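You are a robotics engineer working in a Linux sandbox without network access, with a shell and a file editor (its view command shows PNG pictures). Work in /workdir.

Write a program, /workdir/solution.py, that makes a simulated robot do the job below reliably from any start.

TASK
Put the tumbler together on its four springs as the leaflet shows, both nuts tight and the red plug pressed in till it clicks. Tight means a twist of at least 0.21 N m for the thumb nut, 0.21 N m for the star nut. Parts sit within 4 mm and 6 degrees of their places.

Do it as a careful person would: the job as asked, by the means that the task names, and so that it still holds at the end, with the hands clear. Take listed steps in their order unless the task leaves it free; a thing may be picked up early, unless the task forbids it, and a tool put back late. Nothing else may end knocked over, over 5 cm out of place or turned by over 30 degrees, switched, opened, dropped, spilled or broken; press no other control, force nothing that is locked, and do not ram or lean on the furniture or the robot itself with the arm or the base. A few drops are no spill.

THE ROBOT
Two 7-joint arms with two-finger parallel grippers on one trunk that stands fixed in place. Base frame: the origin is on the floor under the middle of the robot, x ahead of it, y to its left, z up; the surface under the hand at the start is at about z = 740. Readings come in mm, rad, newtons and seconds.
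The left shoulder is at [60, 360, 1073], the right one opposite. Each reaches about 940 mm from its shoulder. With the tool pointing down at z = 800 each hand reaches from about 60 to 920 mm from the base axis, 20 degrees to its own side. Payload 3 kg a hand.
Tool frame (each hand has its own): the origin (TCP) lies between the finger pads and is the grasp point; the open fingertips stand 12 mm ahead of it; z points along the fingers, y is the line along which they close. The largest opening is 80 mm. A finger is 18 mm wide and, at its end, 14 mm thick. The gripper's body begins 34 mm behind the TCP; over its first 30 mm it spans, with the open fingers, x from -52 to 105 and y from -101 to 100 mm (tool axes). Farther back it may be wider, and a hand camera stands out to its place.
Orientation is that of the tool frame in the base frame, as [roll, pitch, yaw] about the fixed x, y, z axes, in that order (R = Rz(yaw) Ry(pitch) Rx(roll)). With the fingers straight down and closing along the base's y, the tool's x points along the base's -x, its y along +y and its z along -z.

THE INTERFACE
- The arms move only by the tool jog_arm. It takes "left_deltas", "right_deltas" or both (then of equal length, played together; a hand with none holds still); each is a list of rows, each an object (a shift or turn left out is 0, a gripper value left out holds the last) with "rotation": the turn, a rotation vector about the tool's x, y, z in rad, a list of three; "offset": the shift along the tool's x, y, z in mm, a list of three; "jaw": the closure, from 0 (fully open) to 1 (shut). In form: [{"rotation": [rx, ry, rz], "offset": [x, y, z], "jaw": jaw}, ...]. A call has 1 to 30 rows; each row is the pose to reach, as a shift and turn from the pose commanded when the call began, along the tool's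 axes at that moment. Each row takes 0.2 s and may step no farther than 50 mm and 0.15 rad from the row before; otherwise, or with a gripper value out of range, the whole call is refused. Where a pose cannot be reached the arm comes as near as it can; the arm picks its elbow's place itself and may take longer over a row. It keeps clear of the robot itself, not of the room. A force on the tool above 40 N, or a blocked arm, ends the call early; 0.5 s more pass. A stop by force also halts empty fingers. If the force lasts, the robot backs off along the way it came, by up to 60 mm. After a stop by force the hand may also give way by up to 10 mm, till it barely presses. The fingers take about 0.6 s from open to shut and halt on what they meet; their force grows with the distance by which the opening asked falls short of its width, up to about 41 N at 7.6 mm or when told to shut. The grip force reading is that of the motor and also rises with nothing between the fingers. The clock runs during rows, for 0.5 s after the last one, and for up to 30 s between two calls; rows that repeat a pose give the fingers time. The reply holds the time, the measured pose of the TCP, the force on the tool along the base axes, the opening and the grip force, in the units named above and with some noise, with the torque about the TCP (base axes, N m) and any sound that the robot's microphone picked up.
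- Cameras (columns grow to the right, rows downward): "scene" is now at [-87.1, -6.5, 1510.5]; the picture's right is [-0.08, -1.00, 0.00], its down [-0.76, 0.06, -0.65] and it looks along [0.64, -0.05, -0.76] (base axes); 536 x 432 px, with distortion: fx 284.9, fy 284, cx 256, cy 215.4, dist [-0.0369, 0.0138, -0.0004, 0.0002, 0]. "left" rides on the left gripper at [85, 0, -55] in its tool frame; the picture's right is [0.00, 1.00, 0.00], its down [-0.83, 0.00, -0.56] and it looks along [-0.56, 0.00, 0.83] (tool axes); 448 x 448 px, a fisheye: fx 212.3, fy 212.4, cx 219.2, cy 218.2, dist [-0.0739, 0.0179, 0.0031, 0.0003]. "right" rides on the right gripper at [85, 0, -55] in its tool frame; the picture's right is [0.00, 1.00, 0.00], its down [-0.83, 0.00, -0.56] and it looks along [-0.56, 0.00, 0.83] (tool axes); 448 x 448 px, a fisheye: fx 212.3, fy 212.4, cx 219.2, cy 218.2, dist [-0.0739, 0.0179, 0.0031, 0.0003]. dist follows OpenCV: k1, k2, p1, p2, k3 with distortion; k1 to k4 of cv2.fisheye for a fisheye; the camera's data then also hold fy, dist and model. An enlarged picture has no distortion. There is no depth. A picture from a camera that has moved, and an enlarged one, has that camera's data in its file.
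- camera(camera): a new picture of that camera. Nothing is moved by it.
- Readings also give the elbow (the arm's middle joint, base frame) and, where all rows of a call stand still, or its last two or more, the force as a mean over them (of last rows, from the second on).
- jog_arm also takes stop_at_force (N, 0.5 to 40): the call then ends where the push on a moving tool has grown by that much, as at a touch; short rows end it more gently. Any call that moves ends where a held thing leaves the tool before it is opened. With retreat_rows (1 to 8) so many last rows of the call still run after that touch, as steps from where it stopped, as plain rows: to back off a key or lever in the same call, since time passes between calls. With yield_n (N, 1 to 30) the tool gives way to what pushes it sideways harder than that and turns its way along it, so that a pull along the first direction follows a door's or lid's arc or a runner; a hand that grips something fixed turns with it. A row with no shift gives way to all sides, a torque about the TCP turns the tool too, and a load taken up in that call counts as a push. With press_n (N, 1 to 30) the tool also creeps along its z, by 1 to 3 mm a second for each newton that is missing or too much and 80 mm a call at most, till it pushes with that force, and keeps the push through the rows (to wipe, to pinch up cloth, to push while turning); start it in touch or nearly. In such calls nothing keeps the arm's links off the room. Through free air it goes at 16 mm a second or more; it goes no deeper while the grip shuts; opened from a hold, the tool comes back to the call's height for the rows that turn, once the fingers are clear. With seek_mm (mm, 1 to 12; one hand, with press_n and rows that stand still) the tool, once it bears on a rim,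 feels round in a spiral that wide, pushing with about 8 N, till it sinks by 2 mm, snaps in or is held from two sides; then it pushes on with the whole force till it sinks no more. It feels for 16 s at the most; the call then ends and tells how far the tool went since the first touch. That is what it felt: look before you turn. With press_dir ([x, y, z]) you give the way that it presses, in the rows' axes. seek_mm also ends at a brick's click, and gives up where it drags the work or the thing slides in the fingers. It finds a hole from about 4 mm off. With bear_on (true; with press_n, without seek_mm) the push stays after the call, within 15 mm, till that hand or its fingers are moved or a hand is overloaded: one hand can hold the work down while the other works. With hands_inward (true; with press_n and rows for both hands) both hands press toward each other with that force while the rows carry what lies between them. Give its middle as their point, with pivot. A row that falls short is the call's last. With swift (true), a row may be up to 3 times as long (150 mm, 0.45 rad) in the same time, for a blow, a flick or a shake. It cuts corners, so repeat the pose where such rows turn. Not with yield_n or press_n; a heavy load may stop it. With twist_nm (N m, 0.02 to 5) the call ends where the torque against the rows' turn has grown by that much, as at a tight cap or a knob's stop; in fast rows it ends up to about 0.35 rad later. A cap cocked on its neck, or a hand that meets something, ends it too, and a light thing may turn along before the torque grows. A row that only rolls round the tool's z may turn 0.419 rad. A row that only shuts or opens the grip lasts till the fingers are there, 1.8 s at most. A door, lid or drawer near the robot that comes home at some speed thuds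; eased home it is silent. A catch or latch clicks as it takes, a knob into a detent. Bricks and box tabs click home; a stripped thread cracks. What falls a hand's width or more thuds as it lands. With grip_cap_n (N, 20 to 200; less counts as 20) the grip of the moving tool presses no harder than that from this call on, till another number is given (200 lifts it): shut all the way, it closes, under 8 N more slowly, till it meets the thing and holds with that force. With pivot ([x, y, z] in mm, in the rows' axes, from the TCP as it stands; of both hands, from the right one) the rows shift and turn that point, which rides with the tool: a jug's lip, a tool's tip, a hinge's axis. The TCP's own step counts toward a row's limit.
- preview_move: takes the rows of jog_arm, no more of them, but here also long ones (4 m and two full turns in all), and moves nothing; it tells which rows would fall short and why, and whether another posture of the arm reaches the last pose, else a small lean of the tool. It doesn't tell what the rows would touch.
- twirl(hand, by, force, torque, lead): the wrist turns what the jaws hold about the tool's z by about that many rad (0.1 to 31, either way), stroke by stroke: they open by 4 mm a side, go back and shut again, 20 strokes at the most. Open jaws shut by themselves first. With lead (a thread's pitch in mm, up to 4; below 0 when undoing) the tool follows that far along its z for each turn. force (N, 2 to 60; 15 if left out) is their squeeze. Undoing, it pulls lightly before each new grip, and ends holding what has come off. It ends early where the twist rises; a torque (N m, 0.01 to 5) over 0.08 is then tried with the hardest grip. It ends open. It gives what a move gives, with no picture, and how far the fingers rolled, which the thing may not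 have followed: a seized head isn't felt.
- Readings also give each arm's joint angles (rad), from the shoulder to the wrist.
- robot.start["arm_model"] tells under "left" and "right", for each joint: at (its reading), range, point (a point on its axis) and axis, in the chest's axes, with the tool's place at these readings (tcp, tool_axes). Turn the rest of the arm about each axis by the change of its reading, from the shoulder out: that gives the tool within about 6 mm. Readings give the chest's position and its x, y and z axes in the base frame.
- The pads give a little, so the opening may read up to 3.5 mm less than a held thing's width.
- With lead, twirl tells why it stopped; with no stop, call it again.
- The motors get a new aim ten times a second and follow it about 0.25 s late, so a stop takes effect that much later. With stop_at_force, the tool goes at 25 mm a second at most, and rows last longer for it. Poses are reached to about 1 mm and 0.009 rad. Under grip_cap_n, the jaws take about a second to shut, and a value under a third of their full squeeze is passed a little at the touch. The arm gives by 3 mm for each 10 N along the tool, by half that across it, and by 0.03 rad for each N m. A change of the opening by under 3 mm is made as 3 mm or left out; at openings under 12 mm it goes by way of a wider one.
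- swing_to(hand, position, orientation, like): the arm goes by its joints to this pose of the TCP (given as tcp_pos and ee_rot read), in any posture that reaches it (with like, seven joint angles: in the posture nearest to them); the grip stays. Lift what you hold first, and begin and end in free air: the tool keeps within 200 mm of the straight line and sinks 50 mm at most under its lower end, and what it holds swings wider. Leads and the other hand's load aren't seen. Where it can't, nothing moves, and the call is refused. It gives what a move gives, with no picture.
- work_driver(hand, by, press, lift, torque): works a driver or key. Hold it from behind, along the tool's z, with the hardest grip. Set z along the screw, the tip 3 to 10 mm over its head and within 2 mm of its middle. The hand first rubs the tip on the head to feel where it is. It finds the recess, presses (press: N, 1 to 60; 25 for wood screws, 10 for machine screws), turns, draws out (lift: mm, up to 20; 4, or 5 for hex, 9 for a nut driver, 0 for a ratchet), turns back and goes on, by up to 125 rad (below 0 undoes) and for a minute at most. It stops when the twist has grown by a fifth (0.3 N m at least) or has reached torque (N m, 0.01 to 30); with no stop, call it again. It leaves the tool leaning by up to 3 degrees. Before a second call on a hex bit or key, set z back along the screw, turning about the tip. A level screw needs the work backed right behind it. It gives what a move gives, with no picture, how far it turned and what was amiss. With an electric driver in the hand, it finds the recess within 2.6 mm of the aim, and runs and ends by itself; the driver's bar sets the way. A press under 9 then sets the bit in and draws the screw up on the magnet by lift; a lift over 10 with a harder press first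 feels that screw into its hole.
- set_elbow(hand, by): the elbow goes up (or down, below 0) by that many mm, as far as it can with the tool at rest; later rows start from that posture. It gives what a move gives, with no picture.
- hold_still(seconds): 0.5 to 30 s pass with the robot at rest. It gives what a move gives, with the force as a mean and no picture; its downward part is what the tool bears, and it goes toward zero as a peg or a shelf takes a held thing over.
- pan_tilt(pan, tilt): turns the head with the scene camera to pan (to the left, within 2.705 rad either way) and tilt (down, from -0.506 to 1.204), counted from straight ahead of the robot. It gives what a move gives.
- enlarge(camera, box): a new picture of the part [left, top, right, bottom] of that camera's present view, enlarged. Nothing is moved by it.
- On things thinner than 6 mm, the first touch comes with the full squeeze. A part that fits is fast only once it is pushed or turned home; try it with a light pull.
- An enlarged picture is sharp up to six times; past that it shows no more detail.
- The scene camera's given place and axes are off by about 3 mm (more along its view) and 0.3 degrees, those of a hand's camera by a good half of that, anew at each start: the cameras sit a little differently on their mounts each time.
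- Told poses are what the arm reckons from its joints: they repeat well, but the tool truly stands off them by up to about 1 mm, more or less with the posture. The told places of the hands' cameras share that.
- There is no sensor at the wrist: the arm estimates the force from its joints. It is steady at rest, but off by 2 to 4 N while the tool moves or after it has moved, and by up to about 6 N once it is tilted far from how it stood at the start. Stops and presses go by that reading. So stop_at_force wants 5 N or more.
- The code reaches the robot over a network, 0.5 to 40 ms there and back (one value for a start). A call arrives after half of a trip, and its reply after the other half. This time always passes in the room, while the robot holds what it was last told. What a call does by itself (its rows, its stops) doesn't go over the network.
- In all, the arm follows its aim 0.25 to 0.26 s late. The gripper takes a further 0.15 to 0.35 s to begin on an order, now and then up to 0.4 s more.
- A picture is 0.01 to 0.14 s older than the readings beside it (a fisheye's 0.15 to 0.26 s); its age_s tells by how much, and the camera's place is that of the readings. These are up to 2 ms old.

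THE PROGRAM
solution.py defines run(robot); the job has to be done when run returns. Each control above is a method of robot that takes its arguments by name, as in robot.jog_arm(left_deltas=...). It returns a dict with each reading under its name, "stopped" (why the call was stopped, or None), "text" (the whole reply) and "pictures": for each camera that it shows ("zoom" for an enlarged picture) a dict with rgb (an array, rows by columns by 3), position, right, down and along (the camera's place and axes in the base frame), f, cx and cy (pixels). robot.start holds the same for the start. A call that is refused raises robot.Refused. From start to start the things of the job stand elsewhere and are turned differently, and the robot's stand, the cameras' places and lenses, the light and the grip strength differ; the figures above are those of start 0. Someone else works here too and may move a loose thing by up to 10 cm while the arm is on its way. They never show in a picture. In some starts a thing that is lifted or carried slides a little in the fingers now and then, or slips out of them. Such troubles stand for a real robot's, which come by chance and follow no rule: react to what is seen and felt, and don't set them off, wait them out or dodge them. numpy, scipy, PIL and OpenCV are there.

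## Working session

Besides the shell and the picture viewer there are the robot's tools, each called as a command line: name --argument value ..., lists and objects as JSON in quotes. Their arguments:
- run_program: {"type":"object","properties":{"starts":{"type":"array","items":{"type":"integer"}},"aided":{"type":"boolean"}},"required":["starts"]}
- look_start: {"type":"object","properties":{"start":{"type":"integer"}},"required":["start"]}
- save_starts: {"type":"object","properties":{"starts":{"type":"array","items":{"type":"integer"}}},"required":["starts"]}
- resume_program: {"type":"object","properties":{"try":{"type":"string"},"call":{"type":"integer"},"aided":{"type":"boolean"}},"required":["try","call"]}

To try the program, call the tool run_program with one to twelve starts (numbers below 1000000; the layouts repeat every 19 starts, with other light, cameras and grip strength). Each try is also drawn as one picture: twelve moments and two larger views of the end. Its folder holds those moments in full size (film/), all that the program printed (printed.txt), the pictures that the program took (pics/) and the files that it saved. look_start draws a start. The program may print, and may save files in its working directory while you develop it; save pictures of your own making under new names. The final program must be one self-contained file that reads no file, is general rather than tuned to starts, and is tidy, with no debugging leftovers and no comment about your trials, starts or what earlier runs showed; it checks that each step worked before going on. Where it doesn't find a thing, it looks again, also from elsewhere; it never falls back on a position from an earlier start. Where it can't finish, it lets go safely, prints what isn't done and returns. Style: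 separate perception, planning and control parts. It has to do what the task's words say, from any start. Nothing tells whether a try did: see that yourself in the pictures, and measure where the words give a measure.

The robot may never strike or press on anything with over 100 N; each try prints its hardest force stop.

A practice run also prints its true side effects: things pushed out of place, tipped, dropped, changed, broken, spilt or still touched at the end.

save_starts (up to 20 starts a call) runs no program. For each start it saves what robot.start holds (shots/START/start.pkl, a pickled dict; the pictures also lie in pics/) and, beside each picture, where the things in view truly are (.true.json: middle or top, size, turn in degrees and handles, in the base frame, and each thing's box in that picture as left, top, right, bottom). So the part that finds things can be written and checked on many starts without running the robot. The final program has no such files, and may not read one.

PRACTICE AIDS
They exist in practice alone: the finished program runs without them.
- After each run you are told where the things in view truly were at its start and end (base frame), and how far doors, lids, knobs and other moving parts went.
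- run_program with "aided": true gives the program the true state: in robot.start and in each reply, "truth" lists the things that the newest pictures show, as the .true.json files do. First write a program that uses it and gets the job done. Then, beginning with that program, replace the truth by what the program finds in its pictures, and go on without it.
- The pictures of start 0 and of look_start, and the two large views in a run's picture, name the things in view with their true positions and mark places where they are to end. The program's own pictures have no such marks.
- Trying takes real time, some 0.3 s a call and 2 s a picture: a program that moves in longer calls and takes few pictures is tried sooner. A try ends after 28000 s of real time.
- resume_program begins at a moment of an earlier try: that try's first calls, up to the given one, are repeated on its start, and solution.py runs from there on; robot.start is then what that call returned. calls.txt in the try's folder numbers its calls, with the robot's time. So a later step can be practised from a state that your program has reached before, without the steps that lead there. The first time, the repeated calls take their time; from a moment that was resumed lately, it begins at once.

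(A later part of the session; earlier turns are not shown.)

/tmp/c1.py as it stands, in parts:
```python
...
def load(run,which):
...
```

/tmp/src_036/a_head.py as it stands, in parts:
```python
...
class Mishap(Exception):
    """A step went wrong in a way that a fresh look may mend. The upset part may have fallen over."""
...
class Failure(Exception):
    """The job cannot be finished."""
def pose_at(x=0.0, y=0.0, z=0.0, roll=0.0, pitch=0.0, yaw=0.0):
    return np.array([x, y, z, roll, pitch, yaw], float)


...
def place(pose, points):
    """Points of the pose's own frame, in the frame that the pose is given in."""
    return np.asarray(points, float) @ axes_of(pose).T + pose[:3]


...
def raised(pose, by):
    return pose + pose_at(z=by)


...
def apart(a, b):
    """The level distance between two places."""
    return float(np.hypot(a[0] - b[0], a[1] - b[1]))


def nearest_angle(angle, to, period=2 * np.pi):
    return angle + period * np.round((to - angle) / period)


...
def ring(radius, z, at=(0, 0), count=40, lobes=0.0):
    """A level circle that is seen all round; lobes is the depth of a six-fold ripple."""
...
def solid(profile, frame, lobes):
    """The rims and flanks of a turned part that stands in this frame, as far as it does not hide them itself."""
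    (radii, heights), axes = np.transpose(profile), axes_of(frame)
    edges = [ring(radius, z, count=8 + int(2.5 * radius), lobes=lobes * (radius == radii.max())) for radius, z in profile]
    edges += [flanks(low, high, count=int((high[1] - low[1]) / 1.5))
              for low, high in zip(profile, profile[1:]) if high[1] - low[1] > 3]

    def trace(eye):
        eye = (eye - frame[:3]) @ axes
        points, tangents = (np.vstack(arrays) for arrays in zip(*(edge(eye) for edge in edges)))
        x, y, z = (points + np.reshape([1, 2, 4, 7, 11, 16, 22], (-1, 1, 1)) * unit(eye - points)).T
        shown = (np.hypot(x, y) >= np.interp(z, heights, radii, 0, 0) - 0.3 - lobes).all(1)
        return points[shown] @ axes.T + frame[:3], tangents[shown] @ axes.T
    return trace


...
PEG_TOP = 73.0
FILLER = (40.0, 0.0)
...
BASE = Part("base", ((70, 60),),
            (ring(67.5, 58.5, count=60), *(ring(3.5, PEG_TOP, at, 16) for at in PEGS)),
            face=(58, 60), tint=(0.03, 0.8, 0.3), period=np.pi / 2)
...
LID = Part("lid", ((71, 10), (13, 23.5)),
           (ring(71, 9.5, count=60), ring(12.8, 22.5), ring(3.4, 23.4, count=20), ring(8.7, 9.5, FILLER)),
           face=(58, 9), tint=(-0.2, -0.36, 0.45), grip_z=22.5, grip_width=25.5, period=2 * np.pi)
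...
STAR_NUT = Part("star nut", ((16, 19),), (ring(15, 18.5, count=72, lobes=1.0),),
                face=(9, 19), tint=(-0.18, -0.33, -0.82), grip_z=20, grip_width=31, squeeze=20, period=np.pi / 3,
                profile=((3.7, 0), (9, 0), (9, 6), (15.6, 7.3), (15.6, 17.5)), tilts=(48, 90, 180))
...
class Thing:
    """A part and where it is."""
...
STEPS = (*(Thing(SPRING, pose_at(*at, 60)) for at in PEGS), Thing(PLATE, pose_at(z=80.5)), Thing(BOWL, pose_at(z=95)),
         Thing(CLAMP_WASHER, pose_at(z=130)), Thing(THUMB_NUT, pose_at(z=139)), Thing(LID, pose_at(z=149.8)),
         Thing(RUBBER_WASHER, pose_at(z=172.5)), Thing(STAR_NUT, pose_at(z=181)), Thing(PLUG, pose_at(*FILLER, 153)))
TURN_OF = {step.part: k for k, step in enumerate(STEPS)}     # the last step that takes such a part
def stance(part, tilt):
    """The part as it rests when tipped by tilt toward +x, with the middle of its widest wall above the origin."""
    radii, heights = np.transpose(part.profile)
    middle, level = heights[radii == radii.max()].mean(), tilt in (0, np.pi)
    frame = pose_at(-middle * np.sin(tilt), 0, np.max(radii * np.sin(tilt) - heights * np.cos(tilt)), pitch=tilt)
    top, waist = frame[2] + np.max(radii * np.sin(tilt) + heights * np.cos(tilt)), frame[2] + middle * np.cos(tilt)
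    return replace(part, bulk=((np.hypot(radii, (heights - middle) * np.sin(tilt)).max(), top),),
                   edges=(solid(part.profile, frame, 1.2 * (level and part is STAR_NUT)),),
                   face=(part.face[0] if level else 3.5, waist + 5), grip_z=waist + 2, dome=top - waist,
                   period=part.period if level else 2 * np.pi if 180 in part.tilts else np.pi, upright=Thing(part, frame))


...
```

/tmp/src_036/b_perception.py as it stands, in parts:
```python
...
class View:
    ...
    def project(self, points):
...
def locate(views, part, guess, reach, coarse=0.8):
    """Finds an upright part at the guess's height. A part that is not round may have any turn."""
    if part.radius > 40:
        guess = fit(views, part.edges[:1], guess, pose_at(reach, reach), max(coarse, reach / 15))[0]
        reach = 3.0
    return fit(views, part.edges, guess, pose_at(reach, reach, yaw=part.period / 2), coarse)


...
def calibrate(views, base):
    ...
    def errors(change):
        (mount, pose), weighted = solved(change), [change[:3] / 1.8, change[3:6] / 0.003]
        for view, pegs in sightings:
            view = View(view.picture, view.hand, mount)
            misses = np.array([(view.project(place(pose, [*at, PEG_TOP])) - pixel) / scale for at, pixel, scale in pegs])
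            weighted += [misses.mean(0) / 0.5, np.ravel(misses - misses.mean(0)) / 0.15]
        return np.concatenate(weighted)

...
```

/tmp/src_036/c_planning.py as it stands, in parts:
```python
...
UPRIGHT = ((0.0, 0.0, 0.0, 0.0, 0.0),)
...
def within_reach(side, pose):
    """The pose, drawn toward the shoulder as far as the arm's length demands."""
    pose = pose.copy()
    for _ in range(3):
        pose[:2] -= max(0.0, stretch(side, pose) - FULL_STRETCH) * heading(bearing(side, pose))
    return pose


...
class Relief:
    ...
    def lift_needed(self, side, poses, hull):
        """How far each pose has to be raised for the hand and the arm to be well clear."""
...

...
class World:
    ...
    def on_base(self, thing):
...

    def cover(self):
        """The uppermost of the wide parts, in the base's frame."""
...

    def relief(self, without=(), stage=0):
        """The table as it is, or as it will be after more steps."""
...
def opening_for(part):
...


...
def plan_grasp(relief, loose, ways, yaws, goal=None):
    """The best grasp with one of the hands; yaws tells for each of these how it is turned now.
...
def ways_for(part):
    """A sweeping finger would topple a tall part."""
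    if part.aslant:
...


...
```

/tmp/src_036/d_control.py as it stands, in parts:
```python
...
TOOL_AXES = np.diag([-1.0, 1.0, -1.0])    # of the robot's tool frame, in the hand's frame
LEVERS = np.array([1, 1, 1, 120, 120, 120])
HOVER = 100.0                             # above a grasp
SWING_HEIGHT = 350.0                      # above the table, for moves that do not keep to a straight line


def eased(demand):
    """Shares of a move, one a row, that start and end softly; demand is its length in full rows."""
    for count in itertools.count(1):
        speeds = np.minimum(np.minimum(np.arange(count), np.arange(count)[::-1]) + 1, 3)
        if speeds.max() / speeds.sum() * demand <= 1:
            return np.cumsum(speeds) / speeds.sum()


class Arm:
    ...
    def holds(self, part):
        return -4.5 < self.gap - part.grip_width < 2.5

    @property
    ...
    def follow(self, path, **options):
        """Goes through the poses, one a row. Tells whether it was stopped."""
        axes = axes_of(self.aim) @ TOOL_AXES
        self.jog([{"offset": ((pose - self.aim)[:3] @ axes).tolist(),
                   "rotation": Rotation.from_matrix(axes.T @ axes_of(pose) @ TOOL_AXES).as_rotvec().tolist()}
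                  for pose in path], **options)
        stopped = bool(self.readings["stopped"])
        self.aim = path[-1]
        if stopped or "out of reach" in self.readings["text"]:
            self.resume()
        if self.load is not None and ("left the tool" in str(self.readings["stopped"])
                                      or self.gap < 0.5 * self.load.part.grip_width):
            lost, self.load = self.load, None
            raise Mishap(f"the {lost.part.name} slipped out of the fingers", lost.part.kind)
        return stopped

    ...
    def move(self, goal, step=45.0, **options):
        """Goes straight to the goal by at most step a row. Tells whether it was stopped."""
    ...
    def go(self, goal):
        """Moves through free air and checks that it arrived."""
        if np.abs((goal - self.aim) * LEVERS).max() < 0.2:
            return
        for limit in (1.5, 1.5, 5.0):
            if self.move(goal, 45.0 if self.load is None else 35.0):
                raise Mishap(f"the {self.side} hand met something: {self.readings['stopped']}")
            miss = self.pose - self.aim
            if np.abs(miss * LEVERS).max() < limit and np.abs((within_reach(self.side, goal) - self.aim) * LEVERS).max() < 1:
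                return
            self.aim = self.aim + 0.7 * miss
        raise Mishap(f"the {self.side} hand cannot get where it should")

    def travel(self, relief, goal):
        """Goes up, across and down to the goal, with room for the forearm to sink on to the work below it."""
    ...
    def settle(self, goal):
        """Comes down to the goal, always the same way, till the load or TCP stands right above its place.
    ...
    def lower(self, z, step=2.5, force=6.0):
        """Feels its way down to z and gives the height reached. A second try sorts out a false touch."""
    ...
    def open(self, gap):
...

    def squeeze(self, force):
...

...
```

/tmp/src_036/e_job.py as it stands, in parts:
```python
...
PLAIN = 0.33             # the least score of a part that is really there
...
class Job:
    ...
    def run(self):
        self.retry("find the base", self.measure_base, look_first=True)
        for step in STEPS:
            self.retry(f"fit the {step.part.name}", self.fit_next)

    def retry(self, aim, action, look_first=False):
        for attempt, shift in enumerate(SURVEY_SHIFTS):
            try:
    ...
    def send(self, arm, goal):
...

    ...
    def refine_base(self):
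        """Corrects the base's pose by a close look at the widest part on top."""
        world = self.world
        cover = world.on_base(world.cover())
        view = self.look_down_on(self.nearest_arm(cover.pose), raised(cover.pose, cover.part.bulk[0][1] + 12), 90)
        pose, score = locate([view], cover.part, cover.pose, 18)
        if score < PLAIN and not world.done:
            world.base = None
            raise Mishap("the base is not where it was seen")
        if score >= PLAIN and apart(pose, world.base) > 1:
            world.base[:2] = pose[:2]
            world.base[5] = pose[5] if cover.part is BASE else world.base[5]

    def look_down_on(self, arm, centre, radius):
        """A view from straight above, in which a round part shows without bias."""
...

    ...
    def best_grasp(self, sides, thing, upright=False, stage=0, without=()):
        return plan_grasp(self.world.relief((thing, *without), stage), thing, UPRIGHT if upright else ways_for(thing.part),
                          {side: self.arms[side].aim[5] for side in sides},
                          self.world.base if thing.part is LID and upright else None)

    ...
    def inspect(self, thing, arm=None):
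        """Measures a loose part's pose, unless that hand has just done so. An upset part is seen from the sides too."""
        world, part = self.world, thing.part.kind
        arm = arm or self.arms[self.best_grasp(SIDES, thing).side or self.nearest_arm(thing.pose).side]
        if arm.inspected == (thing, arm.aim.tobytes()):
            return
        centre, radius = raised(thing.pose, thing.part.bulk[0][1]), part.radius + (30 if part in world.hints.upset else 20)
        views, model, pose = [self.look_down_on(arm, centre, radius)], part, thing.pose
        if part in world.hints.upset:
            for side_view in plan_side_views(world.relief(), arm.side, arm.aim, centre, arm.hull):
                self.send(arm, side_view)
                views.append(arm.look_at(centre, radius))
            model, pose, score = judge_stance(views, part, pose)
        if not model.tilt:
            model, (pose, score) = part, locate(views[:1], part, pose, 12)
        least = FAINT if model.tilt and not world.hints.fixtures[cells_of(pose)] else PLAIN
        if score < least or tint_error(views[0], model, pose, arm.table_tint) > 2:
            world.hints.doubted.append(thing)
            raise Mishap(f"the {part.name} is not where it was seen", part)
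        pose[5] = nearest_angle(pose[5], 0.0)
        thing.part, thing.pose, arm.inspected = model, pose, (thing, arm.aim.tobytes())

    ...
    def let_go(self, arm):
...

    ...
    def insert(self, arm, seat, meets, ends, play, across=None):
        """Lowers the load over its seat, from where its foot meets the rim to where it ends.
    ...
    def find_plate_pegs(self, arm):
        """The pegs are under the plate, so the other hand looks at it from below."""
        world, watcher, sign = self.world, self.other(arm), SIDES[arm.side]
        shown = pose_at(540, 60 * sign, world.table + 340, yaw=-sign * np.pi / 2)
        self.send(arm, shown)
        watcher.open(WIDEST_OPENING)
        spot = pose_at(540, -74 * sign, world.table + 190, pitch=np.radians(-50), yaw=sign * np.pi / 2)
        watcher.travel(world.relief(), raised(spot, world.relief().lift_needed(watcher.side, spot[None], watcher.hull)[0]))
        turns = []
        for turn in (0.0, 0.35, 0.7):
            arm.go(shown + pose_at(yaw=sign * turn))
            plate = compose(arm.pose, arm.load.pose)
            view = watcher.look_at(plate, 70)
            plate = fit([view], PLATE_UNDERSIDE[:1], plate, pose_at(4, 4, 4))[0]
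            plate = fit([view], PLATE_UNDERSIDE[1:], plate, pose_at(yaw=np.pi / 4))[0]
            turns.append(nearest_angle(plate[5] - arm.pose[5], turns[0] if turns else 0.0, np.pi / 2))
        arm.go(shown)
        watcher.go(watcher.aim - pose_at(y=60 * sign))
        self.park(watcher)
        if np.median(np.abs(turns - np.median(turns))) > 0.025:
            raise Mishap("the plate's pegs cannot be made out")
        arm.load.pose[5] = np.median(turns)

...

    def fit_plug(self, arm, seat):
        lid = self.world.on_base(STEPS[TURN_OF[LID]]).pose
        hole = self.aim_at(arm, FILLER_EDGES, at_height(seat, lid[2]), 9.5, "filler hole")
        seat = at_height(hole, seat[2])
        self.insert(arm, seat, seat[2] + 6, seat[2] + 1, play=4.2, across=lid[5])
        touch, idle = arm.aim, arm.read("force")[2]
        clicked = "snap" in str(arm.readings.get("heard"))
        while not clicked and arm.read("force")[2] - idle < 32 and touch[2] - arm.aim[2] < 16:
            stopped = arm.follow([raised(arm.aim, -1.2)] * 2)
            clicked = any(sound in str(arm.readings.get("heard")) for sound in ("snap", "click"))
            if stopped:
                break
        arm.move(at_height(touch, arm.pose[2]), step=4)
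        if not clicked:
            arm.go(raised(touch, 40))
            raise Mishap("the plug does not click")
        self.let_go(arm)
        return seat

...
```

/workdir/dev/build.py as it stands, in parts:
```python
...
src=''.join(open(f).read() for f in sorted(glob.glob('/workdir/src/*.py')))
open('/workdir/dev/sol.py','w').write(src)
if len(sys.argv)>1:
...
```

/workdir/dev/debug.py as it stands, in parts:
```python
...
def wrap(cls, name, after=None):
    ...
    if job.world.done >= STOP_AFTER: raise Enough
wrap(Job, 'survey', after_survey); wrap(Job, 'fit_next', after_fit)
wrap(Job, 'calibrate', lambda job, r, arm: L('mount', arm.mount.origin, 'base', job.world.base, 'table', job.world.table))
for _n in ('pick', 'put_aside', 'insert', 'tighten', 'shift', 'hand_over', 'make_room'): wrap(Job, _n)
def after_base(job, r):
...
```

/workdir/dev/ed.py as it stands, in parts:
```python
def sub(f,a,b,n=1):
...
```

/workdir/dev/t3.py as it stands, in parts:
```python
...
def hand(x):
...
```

```bash
cd /workdir && cat > /tmp/e3.py <<'E'
import sys; sys.path.insert(0,'/workdir/dev')
from ed import *
A,B,C,D,J='src/a_head.py','src/b_perception.py','src/c_planning.py','src/d_control.py','src/e_job.py'
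sub(D,'''        return -4.5 < self.gap - part.grip_width < 2.5
''','''        """The pads give, so the gap may be well under the part's width."""
        return max(part.grip_width - 4.5, EMPTY_GAP) < self.gap < part.grip_width + 2.5
''')
sub(D,'''                                      or self.gap < 0.5 * self.load.part.grip_width):''','''                                      or self.gap < max(self.load.part.grip_width - 10, EMPTY_GAP)):''')
sub(D,'''SWING_HEIGHT = ''','''EMPTY_GAP = 0.6                           # the jaws read less when they are shut on nothing
SWING_HEIGHT = ''')
sub(D,'''            miss = self.pose - self.aim
            if np.abs(miss * LEVERS).max() < limit and np.abs((within_reach(self.side, goal) - self.aim) * LEVERS).max() < 1:
                return
''','''            miss = self.pose - self.aim
            if extent(miss) < limit and extent(within_reach(self.side, goal) - self.aim) < 1:
                return
''')
sub(D,"if np.abs((goal - self.aim) * LEVERS).max() < 0.2:","if extent(goal - self.aim) < 0.2:")
sub(D,"LEVERS = np.array([1, 1, 1, 120, 120, 120])\n","")
sub(D,'''def eased(demand):''','''def extent(change):
    """The size of a change of pose, with turns counted at the edge of the hand."""
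    return np.abs(change * [1, 1, 1, 120, 120, 120]).max()


def eased(demand):''')
sub(J,'''            self.retry(f"fit the {step.part.name}", self.fit_next)
''','''            self.retry(f"fit the {step.part.name}", self.fit_next)
            if step.part in (LID, STAR_NUT):
                self.retry("bring the filler hole to its place", self.true_up)
''')
sub(J,"if score >= PLAIN and apart(pose, world.base) > 1:","if score >= PLAIN and apart(pose, world.base) > (1 if cover.part is BASE else 4):")
sub(J,'''    def fit_plug(self''','''    def true_up(self):
        """Measures the lid, and sets it right by the uppermost part: the plate has some play on its springs."""
        world = self.world
        arm = min(self.arms.values(), key=lambda arm: apart(arm.aim, world.base))
        lid, top, yaw = world.on_base(STEPS[TURN_OF[LID]]).pose, world.on_base(STEPS[world.done - 1]), arm.aim[5]
        for may_correct in (True, True, True, False):
            seen, score = locate([self.look_down_on(arm, raised(lid, 10), 85)], LID, lid, 6)
            if score < PLAIN:
                raise Mishap("the lid is not where it was")
            turn = nearest_angle(lid[5] - seen[5], 0.0)
            hole_error = apart(place(seen, [*FILLER, 0]), place(lid, [*FILLER, 0]))
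            if not may_correct or abs(turn) < 0.035 and hole_error < 1.8:
                break
            grip = pose_at(*seen[:2], top.pose[2] + top.part.grip_z + 2, yaw=yaw)
            arm.open(opening_for(top.part))
            self.send(arm, raised(grip, 40))
            if arm.settle(raised(grip, 10)) and arm.lower(grip[2]) < grip[2] + 2.5:
                arm.squeeze(20)
                correction = pose_at(*(lid - seen)[:2], yaw=np.clip(turn, -0.3, 0.3))
                arm.move(arm.aim + correction, step=1)
                yaw += correction[5]
            self.let_go(arm)
        if abs(turn) > np.radians(6):
            raise Failure("the lid cannot be turned to its place")

    def fit_plug(self''')
sub(J,'''        return plan_grasp(self.world.relief((thing, *without), stage), thing, UPRIGHT if upright else ways_for(thing.part),
                          {side''','''        relief = self.world.relief((thing, *without), stage)
        return plan_grasp(relief, thing, UPRIGHT if upright else ways_for(thing.part),
                          {side''')
sub(J,'''        centre, radius = raised(thing.pose, thing.part.bulk[0][1]), part.radius + (30 if part in world.hints.upset else 20)
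        views, model, pose = [self.look_down_on(arm, centre, radius)], part, thing.pose
        if part in world.hints.upset:
''','''        upset = part in world.hints.upset
        centre, radius = raised(thing.pose, thing.part.bulk[0][1]), part.radius + (30 if upset else 20)
        views, model, pose = [self.look_down_on(arm, centre, radius)], part, thing.pose
        if upset:
''')
sub(J,'''        watcher.travel(world.relief(), raised(spot, world.relief().lift_needed(watcher.side, spot[None], watcher.hull)[0]))
''','''        relief = world.relief()
        watcher.travel(relief, raised(spot, relief.lift_needed(watcher.side, spot[None], watcher.hull)[0]))
''')
sub(A,'''    edges = [ring(radius, z, count=8 + int(2.5 * radius), lobes=lobes * (radius == radii.max())) for radius, z in profile]
''','''    edges = [ring(radius, z, count=8 + int(2.5 * radius), lobes=lobes * (radius == radii.max()))
             for radius, z in profile]
''')
sub(A,'''                   period=part.period if level else 2 * np.pi if 180 in part.tilts else np.pi, upright=Thing(part, frame))''','''                   period=part.period if level else 2 * np.pi if 180 in part.tilts else np.pi,
                   upright=Thing(part, frame))''')
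sub(B,'''            misses = np.array([(view.project(place(pose, [*at, PEG_TOP])) - pixel) / scale for at, pixel, scale in pegs])
''','''            misses = np.array([(view.project(place(pose, [*at, PEG_TOP])) - pixel) / scale
                               for at, pixel, scale in pegs])
''')
sub('dev/debug.py',"'hand_over', 'make_room')","'hand_over', 'make_room', 'true_up')")
E
python /tmp/e3.py && python dev/build.py debug && grep -n LEVERS src/*.py; awk 'length>120{print FILENAME":"FNR": "length}' src/*.py; python -c "
import sys; sys.path.insert(0,'dev'); import sol"
```

```text
(no output)
```

```bash
cd /workdir && python - <<'E'
import sys; sys.path.insert(0,'/workdir/dev')
from ed import *
sub('src/d_control.py','''("left the tool" in str(self.readings["stopped"])
                                      or self.gap < max(self.load.part.grip_width - 10, EMPTY_GAP)):''','''("left the tool" in str(self.readings["stopped"]) or self.gap < EMPTY_GAP):''')
sub('dev/debug.py',"wrap(Job, 'survey', after_survey);","wrap(Job, 'true_up', after_fit); wrap(Job, 'survey', after_survey);")
sub('dev/debug.py',"'make_room', 'true_up')","'make_room')")
E
python dev/build.py debug; grep -n "EMPTY_GAP" src/*.py
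```

```text
src/d_control.py:7:EMPTY_GAP = 0.6                           # the jaws read less when they are shut on nothing
src/d_control.py:55:        return max(part.grip_width - 4.5, EMPTY_GAP) < self.gap < part.grip_width + 2.5
src/d_control.py:74:        if self.load is not None and ("left the tool" in str(self.readings["stopped"]) or self.gap < EMPTY_GAP):
```

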